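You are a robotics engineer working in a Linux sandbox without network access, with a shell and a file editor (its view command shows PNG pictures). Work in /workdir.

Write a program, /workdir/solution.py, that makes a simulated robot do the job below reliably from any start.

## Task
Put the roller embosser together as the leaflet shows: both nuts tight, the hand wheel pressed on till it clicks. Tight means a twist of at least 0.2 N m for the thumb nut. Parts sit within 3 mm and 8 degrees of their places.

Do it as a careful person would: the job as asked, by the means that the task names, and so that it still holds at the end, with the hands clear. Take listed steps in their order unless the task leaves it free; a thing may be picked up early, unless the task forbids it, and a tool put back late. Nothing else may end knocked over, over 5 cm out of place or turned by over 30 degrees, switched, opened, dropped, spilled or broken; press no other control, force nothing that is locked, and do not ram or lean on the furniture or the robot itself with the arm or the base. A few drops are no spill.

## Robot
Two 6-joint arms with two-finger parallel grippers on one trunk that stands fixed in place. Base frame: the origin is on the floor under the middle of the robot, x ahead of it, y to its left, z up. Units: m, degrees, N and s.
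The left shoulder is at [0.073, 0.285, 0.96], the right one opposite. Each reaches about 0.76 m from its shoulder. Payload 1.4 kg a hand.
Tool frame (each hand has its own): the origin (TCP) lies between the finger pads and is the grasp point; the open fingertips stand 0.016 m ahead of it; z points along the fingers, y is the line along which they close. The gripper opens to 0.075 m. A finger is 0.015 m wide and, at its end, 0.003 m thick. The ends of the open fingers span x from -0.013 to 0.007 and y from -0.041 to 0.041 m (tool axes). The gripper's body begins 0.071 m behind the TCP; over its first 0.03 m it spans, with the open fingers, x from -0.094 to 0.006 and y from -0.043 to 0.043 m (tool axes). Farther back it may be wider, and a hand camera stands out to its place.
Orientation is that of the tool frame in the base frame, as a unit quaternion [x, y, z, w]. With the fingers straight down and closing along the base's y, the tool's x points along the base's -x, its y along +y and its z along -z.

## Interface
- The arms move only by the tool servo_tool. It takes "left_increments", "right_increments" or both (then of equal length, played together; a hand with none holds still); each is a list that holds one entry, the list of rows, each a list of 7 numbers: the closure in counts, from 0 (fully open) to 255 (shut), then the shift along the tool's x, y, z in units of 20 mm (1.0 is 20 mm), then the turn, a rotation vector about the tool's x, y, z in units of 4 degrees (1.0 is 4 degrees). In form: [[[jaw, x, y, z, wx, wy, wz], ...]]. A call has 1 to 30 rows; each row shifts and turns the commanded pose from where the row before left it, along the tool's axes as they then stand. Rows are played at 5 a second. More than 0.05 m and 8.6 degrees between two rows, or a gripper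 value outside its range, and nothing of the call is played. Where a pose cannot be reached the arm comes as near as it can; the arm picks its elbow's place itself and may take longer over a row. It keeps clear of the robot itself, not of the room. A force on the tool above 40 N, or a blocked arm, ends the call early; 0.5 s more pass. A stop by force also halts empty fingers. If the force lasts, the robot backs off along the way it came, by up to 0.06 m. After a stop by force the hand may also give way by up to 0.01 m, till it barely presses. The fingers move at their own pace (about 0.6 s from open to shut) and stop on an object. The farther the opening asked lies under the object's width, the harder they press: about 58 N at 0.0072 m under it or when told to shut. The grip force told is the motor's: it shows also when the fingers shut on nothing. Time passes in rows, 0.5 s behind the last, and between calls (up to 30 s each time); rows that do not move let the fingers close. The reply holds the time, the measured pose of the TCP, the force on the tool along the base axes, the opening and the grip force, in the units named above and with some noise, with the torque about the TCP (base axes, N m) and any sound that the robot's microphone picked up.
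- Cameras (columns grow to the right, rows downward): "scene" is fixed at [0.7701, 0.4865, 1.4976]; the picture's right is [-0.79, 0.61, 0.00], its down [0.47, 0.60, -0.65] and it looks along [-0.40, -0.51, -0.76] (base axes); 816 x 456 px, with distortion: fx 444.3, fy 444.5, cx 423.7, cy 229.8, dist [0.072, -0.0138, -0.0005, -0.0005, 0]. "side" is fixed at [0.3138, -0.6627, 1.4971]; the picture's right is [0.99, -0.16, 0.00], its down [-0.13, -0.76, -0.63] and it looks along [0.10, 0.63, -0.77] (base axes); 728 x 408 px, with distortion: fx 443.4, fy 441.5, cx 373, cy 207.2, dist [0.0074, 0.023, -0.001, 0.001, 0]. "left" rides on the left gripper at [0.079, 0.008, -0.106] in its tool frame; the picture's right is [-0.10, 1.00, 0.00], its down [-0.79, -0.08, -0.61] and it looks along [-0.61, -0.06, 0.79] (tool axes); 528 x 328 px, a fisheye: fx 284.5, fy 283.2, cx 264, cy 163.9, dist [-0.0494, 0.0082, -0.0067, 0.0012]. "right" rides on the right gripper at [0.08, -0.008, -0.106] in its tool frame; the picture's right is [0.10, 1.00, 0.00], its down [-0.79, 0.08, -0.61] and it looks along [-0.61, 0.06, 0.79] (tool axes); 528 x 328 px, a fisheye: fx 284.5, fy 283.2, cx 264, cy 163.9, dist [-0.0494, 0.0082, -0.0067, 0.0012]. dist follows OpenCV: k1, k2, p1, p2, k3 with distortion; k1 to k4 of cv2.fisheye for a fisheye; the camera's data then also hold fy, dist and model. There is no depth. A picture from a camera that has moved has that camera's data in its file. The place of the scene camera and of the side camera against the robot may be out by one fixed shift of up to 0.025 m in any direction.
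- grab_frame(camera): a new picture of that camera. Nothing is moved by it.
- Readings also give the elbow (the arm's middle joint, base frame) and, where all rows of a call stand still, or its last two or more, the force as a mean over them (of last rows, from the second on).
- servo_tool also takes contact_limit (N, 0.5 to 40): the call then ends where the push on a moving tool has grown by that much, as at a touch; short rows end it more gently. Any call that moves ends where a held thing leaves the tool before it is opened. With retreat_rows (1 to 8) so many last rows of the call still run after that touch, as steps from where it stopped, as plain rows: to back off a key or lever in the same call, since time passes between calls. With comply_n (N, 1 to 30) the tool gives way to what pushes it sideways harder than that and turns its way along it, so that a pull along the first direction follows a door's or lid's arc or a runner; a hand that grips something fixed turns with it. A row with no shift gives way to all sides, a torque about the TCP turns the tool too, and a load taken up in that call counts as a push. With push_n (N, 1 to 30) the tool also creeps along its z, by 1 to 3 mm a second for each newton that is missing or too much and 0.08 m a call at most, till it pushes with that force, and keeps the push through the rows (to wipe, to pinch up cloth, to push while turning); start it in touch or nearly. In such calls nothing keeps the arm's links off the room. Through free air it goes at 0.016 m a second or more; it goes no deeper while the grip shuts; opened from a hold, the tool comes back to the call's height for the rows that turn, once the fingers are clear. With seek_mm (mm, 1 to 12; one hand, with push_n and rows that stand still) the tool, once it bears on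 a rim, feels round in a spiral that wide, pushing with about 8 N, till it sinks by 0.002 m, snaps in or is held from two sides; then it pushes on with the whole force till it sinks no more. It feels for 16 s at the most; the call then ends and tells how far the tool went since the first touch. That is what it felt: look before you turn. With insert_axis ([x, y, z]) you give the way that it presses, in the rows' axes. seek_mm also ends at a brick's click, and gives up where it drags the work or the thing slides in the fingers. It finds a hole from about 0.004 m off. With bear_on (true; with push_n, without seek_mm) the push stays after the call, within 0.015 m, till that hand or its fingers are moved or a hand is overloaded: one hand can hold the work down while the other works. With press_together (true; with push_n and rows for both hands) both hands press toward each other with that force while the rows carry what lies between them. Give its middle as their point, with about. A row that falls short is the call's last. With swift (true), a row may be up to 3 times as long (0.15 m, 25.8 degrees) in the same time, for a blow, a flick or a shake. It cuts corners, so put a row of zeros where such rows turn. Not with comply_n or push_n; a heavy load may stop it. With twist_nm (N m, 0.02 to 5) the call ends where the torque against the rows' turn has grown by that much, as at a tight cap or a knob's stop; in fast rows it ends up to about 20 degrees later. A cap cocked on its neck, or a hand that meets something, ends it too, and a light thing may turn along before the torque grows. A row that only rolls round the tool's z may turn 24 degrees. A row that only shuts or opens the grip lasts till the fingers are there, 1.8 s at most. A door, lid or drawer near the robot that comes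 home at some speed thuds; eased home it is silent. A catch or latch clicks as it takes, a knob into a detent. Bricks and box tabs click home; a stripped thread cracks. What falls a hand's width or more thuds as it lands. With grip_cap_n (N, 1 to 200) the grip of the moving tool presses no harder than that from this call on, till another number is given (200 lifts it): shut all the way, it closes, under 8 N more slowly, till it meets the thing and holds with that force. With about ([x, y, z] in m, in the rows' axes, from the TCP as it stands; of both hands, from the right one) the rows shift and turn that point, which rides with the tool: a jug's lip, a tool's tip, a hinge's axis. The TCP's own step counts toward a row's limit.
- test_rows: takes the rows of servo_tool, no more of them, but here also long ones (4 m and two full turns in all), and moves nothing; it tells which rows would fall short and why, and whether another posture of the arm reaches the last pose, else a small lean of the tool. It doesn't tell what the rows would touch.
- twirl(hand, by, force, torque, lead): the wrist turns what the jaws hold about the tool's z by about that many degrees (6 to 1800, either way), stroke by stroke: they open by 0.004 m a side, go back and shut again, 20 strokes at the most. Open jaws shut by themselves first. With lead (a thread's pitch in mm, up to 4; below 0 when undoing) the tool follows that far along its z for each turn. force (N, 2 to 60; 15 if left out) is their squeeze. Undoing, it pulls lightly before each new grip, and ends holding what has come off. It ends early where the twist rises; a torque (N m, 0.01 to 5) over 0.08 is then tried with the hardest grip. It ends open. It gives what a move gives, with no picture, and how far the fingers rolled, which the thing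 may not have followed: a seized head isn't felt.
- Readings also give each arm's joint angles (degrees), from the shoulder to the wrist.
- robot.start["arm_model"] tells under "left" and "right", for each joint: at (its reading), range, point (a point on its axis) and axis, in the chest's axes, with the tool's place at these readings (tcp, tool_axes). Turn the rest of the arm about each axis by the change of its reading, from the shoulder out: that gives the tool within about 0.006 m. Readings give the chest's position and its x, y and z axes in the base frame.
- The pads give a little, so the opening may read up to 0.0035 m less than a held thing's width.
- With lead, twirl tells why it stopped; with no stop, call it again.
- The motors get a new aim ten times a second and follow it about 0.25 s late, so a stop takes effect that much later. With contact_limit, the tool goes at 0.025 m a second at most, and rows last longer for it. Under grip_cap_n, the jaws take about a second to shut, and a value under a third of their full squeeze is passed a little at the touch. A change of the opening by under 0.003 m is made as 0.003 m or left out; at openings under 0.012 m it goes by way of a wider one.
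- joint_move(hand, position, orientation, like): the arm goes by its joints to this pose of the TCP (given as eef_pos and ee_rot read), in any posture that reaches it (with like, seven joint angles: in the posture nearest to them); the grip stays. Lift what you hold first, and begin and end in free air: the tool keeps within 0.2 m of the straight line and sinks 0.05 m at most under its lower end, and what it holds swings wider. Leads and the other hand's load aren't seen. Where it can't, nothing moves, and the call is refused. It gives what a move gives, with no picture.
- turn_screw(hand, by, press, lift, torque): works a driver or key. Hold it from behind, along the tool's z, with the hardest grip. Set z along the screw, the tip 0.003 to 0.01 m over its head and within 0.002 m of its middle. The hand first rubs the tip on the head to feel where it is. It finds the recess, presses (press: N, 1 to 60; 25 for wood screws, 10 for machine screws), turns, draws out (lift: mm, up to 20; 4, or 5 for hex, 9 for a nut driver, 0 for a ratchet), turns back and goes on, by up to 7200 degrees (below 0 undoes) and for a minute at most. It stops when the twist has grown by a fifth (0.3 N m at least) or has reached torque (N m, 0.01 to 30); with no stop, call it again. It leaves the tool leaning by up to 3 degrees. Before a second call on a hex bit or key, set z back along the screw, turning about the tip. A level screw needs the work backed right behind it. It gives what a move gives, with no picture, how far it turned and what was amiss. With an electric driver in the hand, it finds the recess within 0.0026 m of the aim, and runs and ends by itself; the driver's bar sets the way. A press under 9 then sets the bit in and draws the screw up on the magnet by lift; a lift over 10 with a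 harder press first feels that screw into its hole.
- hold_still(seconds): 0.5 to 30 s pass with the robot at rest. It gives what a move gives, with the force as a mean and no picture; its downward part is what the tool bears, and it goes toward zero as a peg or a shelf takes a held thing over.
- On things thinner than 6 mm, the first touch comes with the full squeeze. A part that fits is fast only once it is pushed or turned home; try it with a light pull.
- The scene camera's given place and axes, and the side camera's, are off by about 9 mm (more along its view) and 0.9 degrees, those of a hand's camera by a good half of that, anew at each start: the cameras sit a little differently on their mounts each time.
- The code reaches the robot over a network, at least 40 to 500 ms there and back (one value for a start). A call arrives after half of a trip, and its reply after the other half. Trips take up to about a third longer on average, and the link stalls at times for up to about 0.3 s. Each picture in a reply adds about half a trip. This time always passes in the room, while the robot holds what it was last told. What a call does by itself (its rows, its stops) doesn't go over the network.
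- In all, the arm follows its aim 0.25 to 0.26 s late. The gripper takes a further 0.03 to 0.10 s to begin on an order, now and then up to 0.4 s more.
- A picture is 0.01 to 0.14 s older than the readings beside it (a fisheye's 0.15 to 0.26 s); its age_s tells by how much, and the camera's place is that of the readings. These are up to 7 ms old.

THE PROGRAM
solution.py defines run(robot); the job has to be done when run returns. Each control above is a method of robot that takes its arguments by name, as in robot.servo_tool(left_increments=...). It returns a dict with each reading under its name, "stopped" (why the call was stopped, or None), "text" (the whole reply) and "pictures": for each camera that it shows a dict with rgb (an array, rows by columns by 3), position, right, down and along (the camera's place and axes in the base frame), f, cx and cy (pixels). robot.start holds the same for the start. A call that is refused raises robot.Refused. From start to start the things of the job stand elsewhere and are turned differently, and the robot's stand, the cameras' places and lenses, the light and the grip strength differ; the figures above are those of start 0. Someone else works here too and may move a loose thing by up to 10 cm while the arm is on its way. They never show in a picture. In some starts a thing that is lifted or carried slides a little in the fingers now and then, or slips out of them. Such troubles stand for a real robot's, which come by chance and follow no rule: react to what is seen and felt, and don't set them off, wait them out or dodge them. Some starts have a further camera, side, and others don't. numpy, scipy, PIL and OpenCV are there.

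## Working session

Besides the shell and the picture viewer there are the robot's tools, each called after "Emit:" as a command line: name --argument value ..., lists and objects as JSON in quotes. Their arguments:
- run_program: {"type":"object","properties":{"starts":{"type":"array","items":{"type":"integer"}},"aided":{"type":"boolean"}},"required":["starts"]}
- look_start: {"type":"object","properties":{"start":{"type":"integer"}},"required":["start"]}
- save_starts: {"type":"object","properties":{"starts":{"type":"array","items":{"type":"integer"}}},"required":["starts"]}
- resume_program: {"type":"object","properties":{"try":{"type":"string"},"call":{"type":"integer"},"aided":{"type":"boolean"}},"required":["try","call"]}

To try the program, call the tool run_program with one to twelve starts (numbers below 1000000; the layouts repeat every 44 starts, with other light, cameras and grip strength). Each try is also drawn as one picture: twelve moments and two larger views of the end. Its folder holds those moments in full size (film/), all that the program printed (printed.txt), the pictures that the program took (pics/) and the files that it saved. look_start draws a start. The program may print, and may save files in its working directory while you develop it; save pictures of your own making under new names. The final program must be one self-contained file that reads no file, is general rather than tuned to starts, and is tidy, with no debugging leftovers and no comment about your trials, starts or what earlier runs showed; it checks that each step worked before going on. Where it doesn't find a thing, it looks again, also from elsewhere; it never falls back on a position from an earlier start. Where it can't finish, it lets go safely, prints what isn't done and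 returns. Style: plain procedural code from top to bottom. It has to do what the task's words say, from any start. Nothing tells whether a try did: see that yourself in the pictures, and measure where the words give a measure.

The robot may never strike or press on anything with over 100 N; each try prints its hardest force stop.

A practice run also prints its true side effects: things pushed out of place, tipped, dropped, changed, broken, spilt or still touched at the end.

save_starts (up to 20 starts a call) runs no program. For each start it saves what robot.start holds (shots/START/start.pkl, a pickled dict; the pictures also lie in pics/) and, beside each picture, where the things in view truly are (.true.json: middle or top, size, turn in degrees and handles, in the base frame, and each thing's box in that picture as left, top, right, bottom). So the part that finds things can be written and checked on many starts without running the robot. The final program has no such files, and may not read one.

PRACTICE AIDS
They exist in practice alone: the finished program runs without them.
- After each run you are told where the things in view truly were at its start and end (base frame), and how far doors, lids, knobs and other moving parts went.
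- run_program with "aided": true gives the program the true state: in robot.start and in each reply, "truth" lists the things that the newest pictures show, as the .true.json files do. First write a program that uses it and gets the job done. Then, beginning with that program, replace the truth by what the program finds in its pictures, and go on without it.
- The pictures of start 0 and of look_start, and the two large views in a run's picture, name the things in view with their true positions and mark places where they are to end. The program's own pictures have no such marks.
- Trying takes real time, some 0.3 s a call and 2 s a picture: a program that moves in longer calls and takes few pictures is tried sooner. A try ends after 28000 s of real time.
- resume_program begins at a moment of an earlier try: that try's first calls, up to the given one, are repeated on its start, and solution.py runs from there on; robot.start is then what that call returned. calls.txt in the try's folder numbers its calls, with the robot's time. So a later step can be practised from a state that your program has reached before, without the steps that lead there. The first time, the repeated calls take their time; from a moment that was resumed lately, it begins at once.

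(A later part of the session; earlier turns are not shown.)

```bash
cd /workdir; cat src/k_plan.py
```

```text
# ---------------------------------------------------------------- planning how to take a part and where to put it

def seat(kind, name, y, z, x=0.0, turned=np.eye(4)):
    return {"kind": kind, "name": name, "pose": shift(x * MM, y * MM, z * MM) @ turned}


def pair(kind, name, z, turned=np.eye(4)):
    return [seat(kind, name, AXIS_Y, z, x, turned) for x in (-SLOT_X, SLOT_X)]


# The parts' places in the frame, in the leaflet's order.
SEATS = (pair("half", "lower half bearing", SILL + 7) + [seat("rubber", "rubber roller", AXIS_Y, SILL + 14)]
         + pair("double", "double bearing", SILL + 29) + [seat("flower", "flower roller", AXIS_Y, SILL + 44)]
         + pair("half", "upper half bearing", SILL + 51, turn(X, 180)) + pair("pad", "spring pad", SILL + 64)
         + [seat("bridge", "top bridge", AXIS_Y, POST_TOP + 3)]
         + [seat("nut", "thumb nut", AXIS_Y + s * STUD_Y, POST_TOP + 11, s * SLOT_X) for s in (-1, 1)]
         + [seat("feed", "feed plate", FEED_Y, FEED_TOP + 5.5), seat("wheel", "hand wheel", AXIS_Y, SILL + 14, 104)])
SLIDERS = ("half", "double", "pad")
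SMALL = SLIDERS + ("nut",)
HALF_TURNS = [np.eye(4), turn(Z, 180)]
ALL_HALF_TURNS = HALF_TURNS + [turn(X, 180), turn(Y, 180)]
ROLLS = [turn(X, angle) for angle in range(0, 360, 10)]
# The turns after which a part is the same as before.
SYMMETRIES = {"half": HALF_TURNS, "double": ALL_HALF_TURNS, "pad": ALL_HALF_TURNS, "bridge": HALF_TURNS, "feed": HALF_TURNS,
              "rubber": ROLLS, "flower": ROLLS, "wheel": ROLLS,
              "nut": [turn(Z, angle) @ turn(X, over) for angle in range(0, 360, 15) for over in (0, 180)]}
LOOK_ALIKES = dict(SYMMETRIES, wheel=[roll @ half for roll in ROLLS for half in HALF_TURNS])


def patch(*boxes):
    """Points a millimetre apart on flat boxes."""
    return np.vstack([np.stack(np.meshgrid(*[spaced(*sorted(span), 1) for span in np.reshape(box, (3, 2))]), -1).reshape(-1, 3) for box in boxes])


def pinches(axis, width, lobes, anchors, depths, least, angles=range(0, 360, 10), extra=0.0):
    """Grasps across an axis, with an anchor so far before the TCP, whose fingers cover the least area (mm2) of each lobe."""
    closing, first, found = np.eye(3)[axis], Z if axis < 2 else X, []
    for angle in angles:
        along = -spin(np.radians(angle) * closing) @ first
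        for sign in (1, -1):
            axes = np.transpose([np.cross(sign * closing, along), sign * closing, along])
            for anchor in anchors:
                for aside, depth in [(aside, depth) for aside in (0, -4) for depth in depths]:
                    tcp = anchor - axes @ (aside, 0, depth)
                    x, _, z = np.transpose((np.vstack(lobes) - tcp) @ axes)
                    covered = (z < 14.5) & (x < 5.5) & (x > np.interp(-z, -FINGER[:, 0], FINGER[:, 1]) + 1)
                    area = min(part.sum() for part in np.split(covered, len(lobes)))
                    if area >= least:
                        cost = extra + 12 * np.sqrt(least / area) + 0.3 * abs(aside) + 0.08 * np.linalg.norm(anchor)
                        found.append((pose(axes, tcp * MM), width * MM, cost, axis))
    return found


def slider_grasps(height, upper, lower):
    top, middle = height / 2, [np.zeros(3)]
    face = patch((0, 0, -5.5, 5.5, lower - top, top - upper), *[(0, 0, t * 5.5, t * 16, -top, top) for t in (-1, 1)])
    depths = (5, 9, 12, 15, 19) if height > 20 else (5, 8, 10, 11.5, 13, 14.5)
    return (pinches(0, 19, [face], middle, depths, 40)
            + pinches(1, 32, [patch((s * 6.5, s * 9.5, 0, 0, -top, top)) for s in (-1, 1)], middle, depths, 5, extra=8)
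            + [grasp for s in (-1, 1) for grasp in pinches(1, 32, [patch((s * 6.5, s * 9.5, 0, 0, -top, top))], [s * 8 * X], (6, 10), 22, extra=30)]
            + pinches(2, height, [patch((-9.5, 9.5, t * 5.5, t * 11, 0, 0)) for t in (-1, 1)], middle, (5, 8, 10), 8, extra=5))


def make_grasps(kind):
    """The grasps of a kind of part: poses of the tool in its frame, widths, costs and closing axes."""
    from_above, middle = range(-50, 51, 10), [np.zeros(3)]
    if kind in SLIDERS:
        found = slider_grasps(*{"half": (14, 5, 0), "double": (30, 5, 5), "pad": (12, 0, 0)}[kind])
    elif kind in ROLLERS:
        found = pinches(1, 30, [patch((-49, 49, 0, 0, -1.5, 1.5))], np.outer((0, -15, 15, -28, 28), X), (5, 8), 30, from_above)
    elif kind == "bridge":
        found = pinches(1, 24, [patch((-66, 66, 0, 0, -3, 3))], np.outer((0, -25, 25, -50, 50), X), (9, 11, 12.5, 14, 14.7, 15.5), 10, from_above)
        found += pinches(0, 24, [patch((80, 80, 13, 30, -3, 3))], [np.array([80, 22.5, 0])], (11, 12.5, 14), 15, from_above, 30)
        found += pinches(0, 24, [patch((80, 80, -13, -30, -3, 3))], [np.array([80, -22.5, 0])], (11, 12.5, 14), 15, from_above, 30)
    elif kind == "feed":
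        found = pinches(1, 44, [patch((-66, 66, 0, 0, -5.5, -1.5))], np.outer((0, -20, 20), X) - 3.5 * Z, (8, 10, 12), 25, from_above)
        found += pinches(0, 3, [patch((48.5, 48.5, -22, 22, -1.5, 5.5))], np.outer((-12, 12), Y) + (48.5, 0, 2), (11, 12.5, 14), 20, from_above)
    elif kind == "nut":
        found = pinches(1, 26, [patch((-1.5, 1.5, 0, 0, -5, 5))], middle, (9, 11, 12, 13.5), 12, range(-90, 91, 10))
        found += pinches(2, 10, [patch((-9, 9, -9, 9, 0, 0))], middle, (10, 14), 40, [90], 5)
    else:
        found = pinches(1, 48, [patch((-7, 7, 0, 0, -1.5, 1.5))], middle, (5,), 25, from_above)
        found += pinches(0, 14, [patch((0, 0, -17, 17, -17, 17))], middle, (10, 18), 60, [0], 5)
    return dict(zip(("poses", "widths", "costs", "axes"), map(np.array, zip(*found))))


def rise_past(pieces, points, direction, margin):
    """How far the points have to move in a direction to be past the convex pieces, grown by the margin, for good."""
    planes, starts = np.vstack(pieces), np.cumsum([0] + [len(piece) for piece in pieces[:-1]])
    slope = planes[:, :3] @ direction
    slope[np.abs(slope) < 1e-6] = 1e-6
    where = (margin - planes[:, 3:] - planes[:, :3] @ points.T) / slope[:, None]
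    leave = np.minimum.reduceat(np.where(slope[:, None] > 0, where, np.inf), starts)
    enter = np.maximum.reduceat(np.where(slope[:, None] < 0, where, -np.inf), starts)
    return leave[enter < leave].max(initial=-1.0)


def needed_rise(tool, opening, things, direction, margin):
    """How far the gripper has to be drawn back in a direction to be clear of the things from there on."""
    gripper, rises = gripper_shape(opening), [-1.0]
    for thing in things:
        local = inverse(thing["pose"]) @ tool
        points, corners, way = apply(local, gripper["points"]), thing["shape"]["corners"], direction @ thing["pose"][:3, :3]
        low, high = corners.min(0) - 0.03, corners.max(0) + 0.03
        near = ((points > low) & (points < high)).all(1)
        if near.any():
            rises.append(rise_past(thing["shape"]["pieces"], points[near], way, margin))
            if thing["kind"] not in ("ground", "leaflet", "stand"):
                edges = apply(inverse(local), thing["shape"]["points"][::2])
                rises.append(rise_past(gripper["pieces"], edges[np.abs(edges[:, 1]) < 0.07], -direction @ tool[:3, :3], margin))
    return max(rises)


# The gripper's outermost points: those of a finger, which move with it, and those of the body and the camera.
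FINGER_POINTS = np.array([(6, 0, 16), (-4.7, 0, 16), (6, 2.6, 16), (-4.7, 2.6, 16), (-13.2, 2, 8), (-12, 8, -12), (-45, 7, -26), (-94, 10, -42)]) * MM
BODY_POINTS = np.array([(x, y, z) for x, half_width, z in ((-96, 48, -56), (8, 48, -56), (98, 22, -92)) for y in (-half_width, 0, half_width)]) * MM
LEAST_GAP = {"bridge": 0.2 * MM, "nut": 0.8 * MM}
# How far a part may be left to fall or slide into its place, and onto the mat.
MOST_DROP, MOST_DROP_ON_MAT = {"half": 18 * MM, "double": 12 * MM, "pad": 6 * MM, "rubber": 3 * MM, "flower": 3 * MM}, 5 * MM
REGRASP_COST = 45
# The last stretch to a grasp runs along the fingers.
APPROACH = 0.018
# Turns of the tool against a grasp (degrees). A part squares itself in closing fingers, and falls flat where it is let go tipped.
SQUARE = [(0, 0, 0)]
ASKEW = [(a, 0, b) for a in (0, 12, -12, 24, -24) for b in (0, 12, -12, 24, -24)]
TIPPED = [(0, a, 0) for a in (0, 12, -12, 24, -24)]


def outer_points(tools, openings):
    """For each tool pose and opening, the gripper's outermost points."""
    finger = FINGER_POINTS + np.multiply.outer(openings, Y / 2)[:, None]
    points = np.hstack([finger, finger * (1, -1, 1), np.tile(BODY_POINTS, (len(tools), 1, 1))])
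    return points @ tools[:, :3, :3].transpose(0, 2, 1) + tools[:, None, :3, 3]


def touching(points, things):
    """Which sets of points have one inside one of the things."""
    found = np.zeros(len(points), bool)
    if len(points):
        low, high = points.min((0, 1)), points.max((0, 1))
        for thing in things:
            corners = apply(thing["pose"], thing["shape"]["corners"])
            if (corners.min(0) < high).all() and (corners.max(0) > low).all():
                near = ((points > corners.min(0)) & (points < corners.max(0))).all(2) & ~found[:, None]
                found[np.nonzero(near)[0][distance_to(thing["shape"]["pieces"], apply(inverse(thing["pose"]), points[near])) < 0]] = True
    return found


def reach_costs(cell, tools, delicate=False):
    """For each arm and tool pose, a cost that grows with the tilt, near the joints' ends and where the arm has failed before."""
    costs, tilts = [], np.degrees(np.arccos(np.clip(-tools[:, 2, 2], -1, 1)))
    for arm in cell["arms"]:
        room = joint_room(arm, tools)
        close = np.maximum(0.15 - np.hypot(*(tools[:, :2, 3] - arm["shoulder"][:2]).T), 0)
        roll = np.abs(np.degrees(joints_at(arm, tools)[:, 4:])) @ (0.05, 0.03)
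        failures = sum((np.linalg.norm(tools[:, :2, 3] - one[:2, 3], axis=1) < 0.03) & ((tools[:, :3, :3] * one[:3, :3]).sum((1, 2)) > 2.88)
                       for one in arm["shunned"])
        costs.append(np.where(room > 0, 0.2 * np.maximum(9 - room, 0) ** 2 + 1000 * close + roll + 25 * failures, np.inf))
    return np.array(costs) + 0.005 * tilts ** 2 + 0.02 * delicate * np.maximum(tilts - 15, 0) ** 2


def hover_pose(tool):
    return shift(z=0.022) @ tool @ shift(z=-APPROACH)


def obstacles(cell, thing):
    return [other for other in cell["things"] + [cell["rests"], cell["leaflet"]] if other is not thing]


def station(cell, thing, where, role, skews=SQUARE):
    """A pose where a part is taken, laid down or seated, with the costs of that by arm, variant (symmetry and skew) and grasp."""
    kind = thing["kind"]
    if kind not in cell["grasps"]:
        cell["grasps"][kind] = make_grasps(kind)
    grasps, symmetries = cell["grasps"][kind], np.array(SYMMETRIES[kind] * len(skews))
    skews = np.repeat(skews, len(SYMMETRIES[kind]), axis=0)
    turns = np.array([nudged(np.eye(4), np.r_[0, 0, 0, np.radians(skew)], 0.01 * Z) for skew in skews])
    poses, sizes = where @ symmetries, np.linalg.norm(skews, axis=1)
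    usable = np.einsum("vi,gij,vj->vg", poses[:, 2, :3], grasps["poses"][:, :3, :3], turns[:, :3, 2]) < -0.55
    if role == "seat":
        usable &= grasps["axes"] == (0 if kind in SLIDERS + ("feed",) else 1)
    variant, grasp = np.nonzero(usable)
    tools = poses[variant] @ grasps["poses"][grasp] @ turns[variant]
    drops = {"take": 0 * sizes, "lay": MOST_DROP_ON_MAT + 0.2 * MM * sizes, "seat": 0 * sizes + MOST_DROP.get(kind, 0)}[role]
    points = outer_points(tools, grasps["widths"][grasp] + 5 * MM) + drops[variant, None, None] * Z
    free = ~touching(points, [cell["ground"], STAND] + obstacles(cell, thing))
    costs = np.full((2,) + usable.shape, np.inf, np.float32)
    costs[:, variant[free], grasp[free]] = reach_costs(cell, tools[free], role == "seat" and kind in SMALL) + grasps["costs"][grasp[free]] / 2 + sizes[variant[free]]
    return {"role": role, "poses": poses, "symmetries": symmetries, "turns": turns, "sizes": sizes, "drops": drops,
            "costs": costs, "best": costs.min(1), "checked": {}}


def check_grasp(cell, thing, place, variant, grasp):
    """Raises the cost of a grasp at a station by what stands in its way, and notes how it is done. Returns the rise in cost."""
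    kind, grasps, others = thing["kind"], cell["grasps"][thing["kind"]], obstacles(cell, thing)
    tool, width = place["poses"][variant] @ grasps["poses"][grasp] @ place["turns"][variant], grasps["widths"][grasp]
    held, rise, extra = tool @ inverse(grasps["poses"][grasp]), 0.0, np.inf
    way = cell["frame"]["pose"][:3, 0] if (kind, place["role"]) == ("wheel", "seat") else Z
    if place["role"] == "take":
        for side, margin, cost in ((7, 3, 0), (4.5, 2, 6), (3, 0.8, 20)):
            opening = min(width + (2 * side + 0.45 * place["sizes"][variant]) * MM, 0.074)
            if (needed_rise(tool, opening, [cell["ground"]], Z, LEAST_GAP.get(kind, 1.2 * MM)) <= 0
                    and needed_rise(tool, opening, others, -tool[:3, 2], margin * MM) <= 0):
                eye = apply(hover_pose(tool), cell["arms"][0]["mount"][:3, 3] * (1, 0, 1))
                extra = cost + 40 * blocked(STAND["shape"]["pieces"], thing["pose"][None, :3, 3] - 0.015 * X, eye)[0]
                break
    else:
        opening = width + (5 if place["role"] == "seat" else 12) * MM
        rise = max(needed_rise(tool, opening, others + [cell["ground"]], way, 1.5 * MM), needed_rise(tool, width, others, way, 1.5 * MM), 0)
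        if place["role"] == "lay":
            rise = max(rise, cell["mat"]["pose"][2, 3] - apply(held, thing["shape"]["corners"])[:, 2].min())
        if rise <= place["drops"][variant]:
            extra = 700 * rise
    passed = (tool, tool @ shift(z=-APPROACH) if place["role"] == "take" else shift(*0.055 * way[:2]) @ tool)
    if extra < np.inf and any(needed_rise(one, opening, [STAND], Z, 0.01) > 0 for one in passed):
        extra = np.inf
    place["checked"][variant, grasp] = {"opening": opening, "rise": rise, "held": held, "pose": place["poses"][variant],
                                        "symmetry": place["symmetries"][variant], "skew": place["turns"][variant]}
    place["costs"][:, variant, grasp] += extra
    place["best"][:, grasp] = place["costs"][:, :, grasp].min(1)
    return extra


def cheapest_way(start, stages, goal):
    """The cheapest series of moves from the start by way of up to two stages: its cost, and for each move its ends, arm and grasp."""
    arriving, onward = [goal["best"]], []
    if stages:
        laying, taking = [np.array([stage[end]["best"] for stage in stages]) for end in (0, 1)]
        for _ in range(2):
            onward.append((taking + arriving[-1]).min((1, 2)) + REGRASP_COST)
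            arriving.append((laying + onward[-1][:, None, None]).min(0))
    totals = [(start["best"] + table).min() for table in arriving]
    moves, here = [], start
    for level in range(int(np.argmin(totals)), -1, -1):
        arm, grasp = np.unravel_index((here["best"] + arriving[level]).argmin(), here["best"].shape)
        there, following = stages[np.argmin(laying[:, arm, grasp] + onward[level - 1])] if level else (goal, None)
        moves.append((here, there, arm, grasp))
        here = following
    return min(totals), moves


def first_move(cell, thing, start, stages, goal, bound=np.inf):
    """The first move on the cheapest way all of whose grasps are free of obstacles, or None if that costs more than the bound."""
    for _ in range(1500):
        cost, moves = cheapest_way(start, stages, goal)
        if cost >= bound:
            break
        ends = [(place, place["costs"][arm, :, grasp].argmin(), grasp) for here, there, arm, grasp in moves for place in (here, there)]
        if not any(end[1:] not in end[0]["checked"] and check_grasp(cell, thing, *end) > 2 for end in ends):
            (_, there, arm, grasp), grasps = moves[0], cell["grasps"][thing["kind"]]
            taking, release = [place["checked"][variant, grasp] for place, variant, _ in ends[:2]]
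            return {"cost": cost, "moves": len(moves), "thing": thing, "arm": cell["arms"][arm], "final": there["role"] == "seat", "release": release,
                    "grasp": grasps["poses"][grasp], "width": grasps["widths"][grasp], **{key: taking[key] for key in ("opening", "symmetry", "skew")}}
    return None


def room_on_mat(cell, things):
    """For each spot of the grid, how far it is from the things; tall things count as nearer."""
    room = np.full(GRID.shape[:2], np.inf)
    for thing in things:
        points = apply(inverse(cell["mat"]["pose"]) @ thing["pose"], thing["shape"]["skin"])
        for height in (-1, 0.02, 0.04, 0.08):
            free = np.ones(GRID.shape[:2], np.uint8)
            free[grid_places(points[points[:, 2] > height])] = 0
            room = np.minimum(room, 4 * MM * cv2.distanceTransform(free, cv2.DIST_L2, 5) - 0.6 * max(height, 0))
    return room


def grid_places(points):
    """The rows and columns of the grid's spots nearest to points given on the mat."""
    places = ((points[..., :2] - GRID[0, 0, :2]) / (4 * MM)).round().astype(int)
    return tuple(np.moveaxis(np.clip(places, 0, np.array(GRID.shape[:2]) - 1), -1, 0))


def useful_lies(kind):
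    """The ways of lying from which a part can go on toward its place."""
    return [lie for lie, _ in LIES[kind] if lie is UPRIGHT or kind == "half" and lie is not ON_END]


def resting_places(cell, thing, lies, avoid=()):
    """Poses in which the part can lie on the mat: for each lie, heading and arm, one that it reaches well and that has room round it."""
    kind, mat, found = thing["kind"], cell["mat"]["pose"], []
    room = room_on_mat(cell, cell["things"] + [cell["rests"]] + list(avoid))
    spots = GRID[::3, ::3][(np.abs(GRID[::3, ::3, :2]) < (MAT_HALF - 30) * MM).all(2)]
    distances = [np.abs(np.linalg.norm((apply(mat, spots) - arm["shoulder"])[:, :2], axis=1) - 0.31) for arm in cell["arms"]]
    for lie in lies:
        for yaw in range(0, 360 if kind == "wheel" or lie is ON_SIDE else 180, 20):
            outline_points = spots[:, None] + apply(turn(Z, yaw) @ lie, thing["shape"]["points"][::12])
            crowding = 4 * np.maximum(0.03 - room[grid_places(outline_points)].min(1), 0)
            crowding += 2 * np.maximum(np.abs(outline_points[..., :2]) - MAT_HALF * MM, 0).max((1, 2))
            for distance in distances:
                best = np.argmin(distance + crowding + (crowding > 0.1))
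                found.append(resting(cell, kind, mat @ shift(*spots[best]) @ turn(Z, yaw) @ lie))
    return found


def plan_move(cell, things, where):
    """The next move of whichever of the parts is most easily brought to a pose in the frame, or None."""
    kind, best = things[0]["kind"], None
    goal, useful, every = station(cell, things[0], where, "seat"), useful_lies(kind), [lie for lie, _ in LIES[kind]]
    for taking, lies, laying, good_enough in ((SQUARE, [], None, 55), (ASKEW, [], None, 70), (ASKEW, useful, SQUARE, 130),
                                              (ASKEW, useful, TIPPED, 260), (ASKEW, every, TIPPED, np.inf)):
        places = resting_places(cell, things[0], lies) if lies and kind not in ROLLERS else []
        stages = [(station(cell, things[0], place, "lay", laying if kind in SMALL else SQUARE), station(cell, things[0], place, "take")) for place in places]
        for thing in things:
            start = station(cell, thing, thing["pose"], "take", taking if kind in SMALL + ("bridge",) else SQUARE)
            best = first_move(cell, thing, start, stages, goal, best["cost"] if best else np.inf) or best
        if best and best["cost"] < good_enough:
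            break
    return best


def plan_aside(cell, thing, avoid):
    """A move of a part to a free spot that is clear of the things to be avoided, or None."""
    kind, best = thing["kind"], None
    start = station(cell, thing, thing["pose"], "take", ASKEW if kind in SMALL else SQUARE)
    for lies in (useful_lies(kind), [lie for lie, _ in LIES[kind]]):
        for place in [] if best else resting_places(cell, thing, lies, avoid):
            goal = station(cell, thing, place, "lay", TIPPED if kind in SMALL else SQUARE)
            best = first_move(cell, thing, start, [], goal, best["cost"] if best else np.inf) or best
    return best
```

```bash
cd /workdir; cat src/l_handle.py src/m_frame.py
```

```text
# ---------------------------------------------------------------- taking a part and setting it down

# A held part's blurred outline makes it seem nearer to the camera by this much.
SEEN_NEARER = 1.1 * MM


def advance(cell, arm, tool, speed=0.08, share=1.0, **options):
    """Moves the command by what lies between the tool and a pose, so that the arm's present lag is made up for."""
    step = share * gap(arm["read"], reading_for(arm, tool))
    return play(cell, [(arm, line(arm["aim"], nudged(arm["aim"], step), speed))], **options)


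def settle_at(cell, arm, tool, tolerance=0.8 * MM, tries=3):
    for _ in range(tries):
        distance, angle = apart(tool_now(arm), tool)
        if distance > tolerance or angle > 0.8:
            advance(cell, arm, tool, share=0.85)


def refit(cell, view, thing):
    """Fits a loose part to a close view. Returns whether it is still about there."""
    kind, guesses = thing["kind"], []
    for look_alike in [np.eye(4)] + [turn(X, 180)] * (kind == "half"):
        guess = make_thing(kind, thing["pose"] @ look_alike, spread_of((3.5 * MM, 3.5 * MM, 1.5 * MM), (1.5, 1.5, 6 if kind in SLIDERS else 1.5)))
        others = [other for other in cell["things"] if other is not thing]
        search_thing([view], guess, others)
        settle(cell, [view], guess, others, (4, 3, 2))
        guesses.append(guess)
    if (thing["unsure"] or max(guess["support"] for guess in guesses) < LEAST_SUPPORT[kind] + 0.12) and SHAPES[kind]["radius"] < 0.04:
        study_colours(cell, view, thing)
        turns = [pose(cell["mat"]["pose"][:3, :3]) @ one for one in orientations(kind)]
        guesses += filter(None, [fit_at(cell, [view], [evidence(view, kind)], kind, thing["pose"][:3, 3], turns, others, 0.014)])
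    best = max(guesses, key=merit)
    if kind == "half":
        best["pose"] = with_groove(view, best["pose"], thing["pose"])
    else:
        best["pose"] = min((best["pose"] @ same for same in LOOK_ALIKES[kind]), key=lambda one: apart(one, thing["pose"])[1])
    thing["pose"], thing["support"], thing["unsure"] = best["pose"], best["support"], False
    return best["support"] > LEAST_SUPPORT[kind] and best["seen"] > 60


def grasp_pose(plan):
    """The planned grasp on the part as it is now known."""
    return plan["thing"]["pose"] @ plan["symmetry"] @ plan["grasp"] @ plan["skew"]


def hover_over(cell, plan):
    """Brings the open fingers over the part and looks at it. Returns whether it is there."""
    arm = plan["arm"]
    park(cell, other_arm(cell, arm))
    arm["asked"] = max(plan["opening"], 0.04)
    travel(cell, arm, hover_pose(grasp_pose(plan)))
    if plan["thing"]["seat"]:
        return look_at_frame(cell, arm)["frame seen"]
    view = take_view(cell, arm)
    align(cell, view, plan["thing"])
    return refit(cell, view, plan["thing"])


def take(cell, plan):
    """Closes the fingers on the part and lifts it. Returns whether it is in the hand."""
    arm, thing, tool = plan["arm"], plan["thing"], grasp_pose(plan)
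    arm["asked"] = plan["opening"]
    advance(cell, arm, tool @ shift(z=-APPROACH))
    settle_at(cell, arm, tool @ shift(z=-APPROACH), 1.2 * MM, 2)
    advance(cell, arm, tool)
    settle_at(cell, arm, tool, 1.2 * MM, 1)
    set_opening(cell, arm, 0.0)
    if not grips(arm, plan["width"]):
        thing["unsure"] = True
        arm["shunned"].append(tool)
        let_go(cell, arm, plan["opening"], -APPROACH * tool[:3, 2])
        return False
    arm["in hand"] = arm["as taken"] = squared_up(inverse(tool_now(arm)) @ thing["pose"] @ plan["symmetry"], inverse(plan["grasp"]))
    arm["way back"] = {"held": tool_now(arm) @ arm["in hand"], "pose": thing["pose"], "rise": 0.0, "opening": plan["opening"]}
    arm["held"], arm["width"], thing["seat"] = thing, plan["width"], None
    advance(cell, arm, shift(z=0.03) @ tool_now(arm))
    return True


def squared_up(in_hand, planned):
    """The pose in the hand that the closing fingers leave: as planned, but for what can slide between flat pads."""
    return nudged(planned, gap(planned, in_hand) * (1, 0, 1, 0, 1, 0))


def let_go(cell, arm, opening, away):
    """Opens the fingers, draws the hand back so far, and raises it clear of everything."""
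    arm["held"] = None
    set_opening(cell, arm, opening)
    back = shift(*away) @ tool_now(arm)
    way = [reading_for(arm, tool) for tool in (back, shift(z=needed_lift(cell, arm, back)) @ back)]
    way = [nudged(arm["aim"], gap(arm["read"], reading)) for reading in way]
    play(cell, [(arm, line(arm["aim"], way[0], 0.06) + line(way[0], way[1], 0.12))])


def move_frame(cell, where):
    """Notes a new pose of the frame, with all that is in it."""
    for thing in cell["things"]:
        if thing["seat"]:
            thing["pose"] = where @ thing["seat"]["pose"]
    cell["frame"]["pose"] = where


def fit_held(cell, view):
    """Fits the pose in the hand of what the hand holds: as it was taken, or slid in the fingers if that fits clearly better."""
    arm = view["arm"]
    tool, guesses = tool_now(arm), []
    others = [thing for thing in cell["things"] if thing is not arm["held"]]
    swivel = 1.2 if arm["held"]["kind"] in SMALL else 4
    for slide in (1, 3.5):
        spread = spread_of(np.array([1.5 * slide, 0.6, 1.2 * slide]) * MM, (1.2, swivel * slide, 1.2), tool[:3, :3])
        guess = make_thing(arm["held"]["kind"], tool @ arm["in hand"], spread)
        guess["expected"] = tool @ arm["as taken"]
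        search_thing([view], guess, others)
        adjust([view], [guess], (4, 3, 3, 2, 2), others)
        guesses.append(guess)
    slid = merit(guesses[1]) > 1.5 * max(merit(guesses[0]), 0) + 15
    best = guesses[1] if slid else guesses[0]
    if best["seen"] > 80:
        arm["in hand"] = inverse(tool) @ shift(*SEEN_NEARER * unit((best["pose"] - view["camera"])[:3, 3])) @ best["pose"]
        arm["as taken"] = arm["in hand"] if slid else arm["as taken"]
    arm["held"].update(pose=tool @ arm["in hand"], support=best["support"], seen=best["seen"])


def set_down(cell, arm, release):
    """Lays the held part down as planned or, if the arm doesn't get there, where it was taken."""
    for release in (release, arm["way back"]):
        thing, end = arm["held"], shift(z=release["rise"]) @ release["held"]
        if travel(cell, arm, shift(z=0.02) @ end @ inverse(arm["in hand"])):
            break
    view = take_view(cell, arm)
    align(cell, view, thing)
    fit_held(cell, view)
    settle_at(cell, arm, shift(z=0.008) @ end @ inverse(arm["in hand"]), 1.5 * MM)
    advance(cell, arm, shift(z=-2.5 * MM) @ end @ inverse(arm["in hand"]), 0.03)
    let_go(cell, arm, release["opening"], -0.025 * tool_now(arm)[:3, 2])
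    thing["pose"], thing["unsure"] = release["pose"], apart(release["pose"], release["held"])[1] > 5


def look_for(cell, thing):
    """Forgets where a part was and looks for it, beginning there."""
    forget(cell, thing)
    search(cell, thing["kind"], thing["pose"][:3, 3] * (1, 1, 0) + cell["mat"]["pose"][2, 3] * Z)


def pick_up(cell, plan):
    """Looks at the part, and takes it if it lies as planned. Returns whether it is in the hand."""
    thing, before = plan["thing"], plan["thing"]["pose"]
    if not hover_over(cell, plan):
        look_for(cell, thing)
        return False
    distance, angle = apart(before, thing["pose"])
    return distance < 0.008 and angle < 10 and take(cell, plan)


def recover(cell, plan):
    """After a slip: raises the empty hand and looks for the part."""
    let_go(cell, plan["arm"], plan["opening"], 0.02 * Z)
    look_for(cell, plan["thing"])


def lay_aside(cell, thing, avoid):
    """Moves a part to a free spot that is clear of the things to be avoided."""
    for _ in range(4):
        plan = any(other is thing for other in cell["things"]) and plan_aside(cell, thing, avoid)
        try:
            if plan and pick_up(cell, plan):
                set_down(cell, plan["arm"], plan["release"])
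                return
        except Slip:
            recover(cell, plan)


def make_room(cell, thing):
    """Lays aside the loose part that is nearest to this one, if it is close enough to be in the hand's way."""
    points = apply(thing["pose"], thing["shape"]["points"])
    gaps = [(distance_to(other["shape"]["pieces"], apply(inverse(other["pose"]), points)).min(), other)
            for other in loose_parts(cell) if other is not thing]
    for room, other in sorted(gaps, key=lambda pair: pair[0])[:1]:
        if room < 0.06:
            lay_aside(cell, other, [make_thing("frame", shift(*thing["pose"][:3, 3]) @ pose(cell["mat"]["pose"][:3, :3]))])


def look_at_frame(cell, arm):
    """Takes a view and fits the frame, the hand's place and the pose of what it holds. Returns the view."""
    view = take_view(cell, arm)
    frame = make_thing("frame", cell["frame"]["pose"], spread_of((2.5 * MM, 2.5 * MM, 0.01 * MM), (0.01, 0.01, 1)))
    others = [thing for thing in cell["things"] if thing is not cell["frame"]]
    view["camera"] = tool_now(arm) @ arm["mount"]
    frame = fit_camera(view, [frame], others, (4, 3, 3, 2, 2), 0.38)[0]
    view["frame seen"] = frame["support"] > LEAST_SUPPORT["frame"] or frame["seen"] < 150
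    cell["frame"]["support"] = frame["support"]
    if view["frame seen"]:
        move_frame(cell, frame["pose"])
        arm["beyond"] = gap(true_tool(arm, arm["read"]), view["camera"] @ inverse(arm["mount"]))
    view["camera"] = tool_now(arm) @ arm["mount"]
    if arm["held"]:
        fit_held(cell, view)
    return view


# ---------------------------------------------------------------- sliding the frame to where both hands reach it

WORK_SPOT, WORK_YAWS = np.array([0.39, 0.0]), (122, 114, 107)
BASE_HALF = np.array([94, 62.5]) * MM
# With its aim this far above the grasp, the soft arm bears a good half of the frame's weight.
EASING = 0.024


def clamp_fits(cell, where, spare):
    """Whether the hand wheel can be pressed with the frame at this pose or that much nearer to the robot."""
    return all(clamp_costs(cell, shift(-nearer) @ where).min() < 20 for nearer in (0, spare))


def working_place(cell):
    """The pose for the frame: near the robot, with room to turn there, and with its back to the right arm."""
    spots = apply(cell["mat"]["pose"], [(x * MM, y * MM, 0) for x in range(-100, 53, 8) for y in range(-128, 129, 16)])
    costs = (((spots[:, :2] - WORK_SPOT) / (0.06, 0.1)) ** 2).sum(1) + 9 * (spots[:, 0] < WORK_SPOT[0] - 0.008)
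    for thing in cell["things"] + [cell["rests"]]:
        if thing is not cell["frame"] and not thing["seat"]:
            points = apply(thing["pose"], thing["shape"]["points"][::6])
            room = np.linalg.norm(spots[:, None, :2] - points[:, :2], axis=2).min(1) - np.linalg.norm(BASE_HALF)
            costs += np.minimum((np.maximum(0.05 - room, 0) / 0.025) ** 4, 0.7 if thing["kind"] in SMALL else np.inf)
    ranked = sorted((cost + 0.02 * (WORK_YAWS[0] - yaw), k, yaw) for k, cost in enumerate(costs) for yaw in WORK_YAWS)
    places = [shift(*spots[k]) @ turn(Z, yaw) for _, k, yaw in ranked[:120]]
    return next((place for spare in (0.015, 0.006) for place in places if clamp_fits(cell, place, spare)), places[0])


def frame_path(start, end):
    """Poses of the frame while it first slides and then turns."""
    step = gap(start, end) * (1, 1, 0, 0, 0, 1)
    slides, turns = int(np.linalg.norm(step[:3]) / 0.009) + 1, int(np.degrees(abs(step[5])) / 4.5) + 1
    shares = [(k / slides, 0) for k in range(slides)] + [(1, k / turns) for k in range(turns)] + [(1, 1)]
    return np.array([nudged(start, step * np.repeat(share, 3)) for share in shares])


def in_the_way(thing, path):
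    points = apply(thing["pose"], thing["shape"]["points"][::6])
    gaps = [np.linalg.norm(np.maximum(np.abs(apply(inverse(one), points)[:, :2]) - BASE_HALF, 0), axis=1).min() for one in path]
    return min(gaps) < min(0.02, gaps[0] - 0.003) or gaps[-1] < 0.025


def post_grasps(cell):
    """Grasps on the frame's tall posts, with their widths, whose open fingers are clear of the frame and of what is in it."""
    found = []
    frame = [make_thing("frame", np.eye(4))] + [make_thing(thing["kind"], thing["seat"]["pose"]) for thing in cell["things"] if thing["seat"]]
    for x in (-SLOT_X, SLOT_X):
        for axis, width, y in ((0, 12, AXIS_Y - STUD_Y), (0, 12, AXIS_Y + STUD_Y), (1, 60, AXIS_Y)):
            for tilt in range(-40, 41, 10):
                for closing in np.outer((1, -1), np.eye(3)[axis]):
                    along = -spin(np.radians(tilt) * closing) @ Z
                    tool = pose(np.transpose([np.cross(closing, along), closing, along]), np.array([x, y, 74]) * MM) @ shift(4 * MM)
                    opening = min((width + 22) * MM, 0.075)
                    if outer_points(tool[None], [opening])[0, :, 2].min() > 0.052 and needed_rise(tool, opening, frame, -along, 4 * MM) <= 0:
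                        found.append((tool, width * MM, opening))
    return found


def plan_drag(cell, path):
    """The arm and grasp that take the frame farthest along its path, and the part of the path that they manage."""
    grasps, choices = post_grasps(cell), []
    if not grasps:
        return None
    tools = path @ np.array([grasp for grasp, _, _ in grasps])[:, None]
    all_costs = reach_costs(cell, tools.reshape(-1, 4, 4)).reshape(2, len(grasps), -1)
    for arm, arm_costs in zip(cell["arms"], all_costs):
        for grasp, costs in zip(grasps, arm_costs):
            count = np.argmax(np.r_[costs > 22, True])
            if count:
                choices.append((count - 0.1 * costs[:count].max() - 0.1 * costs[0], count, arm, grasp))
    best = None
    for mark, count, arm, (grasp, width, opening) in sorted(choices, key=lambda choice: -choice[0]):
        if best and mark <= best["mark"]:
            break
        free = next((k for k in range(0, count, 3) if needed_rise(path[k] @ grasp, opening, [STAND, cell["leaflet"]], Z, 0.022) > 0), count + 2) - 2
        if free > 1 and (not best or mark - count + free > best["mark"]):
            best = {"mark": mark - count + free, "path": path[:free], "thing": cell["frame"], "arm": arm, "grasp": grasp,
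                    "width": width, "opening": opening, "symmetry": np.eye(4), "skew": np.eye(4)}
    return best


def drag(cell, plan):
    """Takes the frame by a post, lifts that end off the mat, slides it along the planned path and lets it go."""
    arm, frame = plan["arm"], cell["frame"]
    settle_at(cell, arm, grasp_pose(plan) @ shift(z=-0.04), 2 * MM, 1)
    advance(cell, arm, grasp_pose(plan))
    set_opening(cell, arm, 0.0)
    if grips(arm, plan["width"]):
        in_hand, sag = inverse(tool_now(arm)) @ frame["pose"], gap(arm["read"], arm["aim"])
        tools = [one @ inverse(in_hand) for one in frame_path(frame["pose"], plan["path"][-1])]
        way = [shift(z=EASING) @ nudged(reading_for(arm, tool), sag) for tool in tools]
        moving = play(cell, [(arm, line(arm["aim"], way[0], 0.06) + way + way[-1:])])
        for _ in range(3):
            behind = gap(tool_now(arm) @ in_hand, plan["path"][-1]) * (1, 1, 0, 0, 0, 1)
            if moving and (np.linalg.norm(behind[:2]) > 8 * MM or abs(behind[5]) > np.radians(3)):
                pivot = (arm["aim"] @ in_hand)[:3, 3]
                moving = play(cell, [(arm, line(arm["aim"], nudged(arm["aim"], 0.8 * behind, pivot), 0.05))])
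        rested = tool_now(arm) @ in_hand
        move_frame(cell, shift(*rested[:2, 3], frame["pose"][2, 3]) @ turn(Z, heading(rested[:3, 0])))
        play(cell, [(arm, line(arm["aim"], nudged(reading_for(arm, frame["pose"] @ inverse(in_hand)), sag), 0.04))])
    let_go(cell, arm, plan["opening"], -0.05 * tool_now(arm)[:3, 2])


def fit_frame(cell, view, doubt):
    """Fits the frame, which may be so far (m) from where it was. Returns whether the view bears it out."""
    guess = make_thing("frame", cell["frame"]["pose"], spread_of((doubt, doubt, 0.01 * MM), (0.01, 0.01, 500 * doubt)))
    others = [thing for thing in cell["things"] if thing is not cell["frame"]]
    search_thing([view], guess, others)
    adjust([view], [guess], (5, 4, 3, 3, 2, 2), others)
    if guess["support"] > LEAST_SUPPORT["frame"]:
        move_frame(cell, guess["pose"])
    return guess["support"] > LEAST_SUPPORT["frame"]


def find_frame(cell):
    """Looks at the frame, and searches for it if it isn't there."""
    frame = cell["frame"]
    spot = apply(frame["pose"], 0.04 * Z)
    view = view_of(cell, best_viewer(cell, spot), spot, 0.25)
    align(cell, view, frame)
    if not fit_frame(cell, view, 0.008):
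        built = [thing for thing in cell["things"] if thing is frame or thing["seat"]]
        cell["things"] = [thing for thing in cell["things"] if not (thing is frame or thing["seat"])]
        search(cell, "frame", frame["pose"][:3, 3])
        if missing(cell, "frame"):
            raise Trouble("the frame was not found")
        found = cell["things"].pop()
        cell["things"] += built
        move_frame(cell, found["pose"])


def bring_frame(cell):
    """Slides and turns the frame to its working place, first laying aside what is in its way."""
    goal, frame = working_place(cell), cell["frame"]
    for _ in range(8):
        distance, angle = apart(frame["pose"], goal)
        if distance < 0.022 and angle < 10 and clamp_fits(cell, frame["pose"], 0.006):
            return
        path = frame_path(frame["pose"], goal)
        ghosts = [make_thing("frame", one) for one in path[::-6]]
        for thing in [thing for thing in loose_parts(cell) if thing["kind"] in SMALL and in_the_way(thing, path)]:
            lay_aside(cell, thing, ghosts)
        plan = plan_drag(cell, path)
        if not plan:
            return
        arm = plan["arm"]
        park(cell, other_arm(cell, arm))
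        arm["asked"] = plan["opening"]
        travel(cell, arm, grasp_pose(plan) @ shift(z=-0.06))
        if look_at_frame(cell, arm)["frame seen"]:
            drag(cell, plan)
        find_frame(cell)
```

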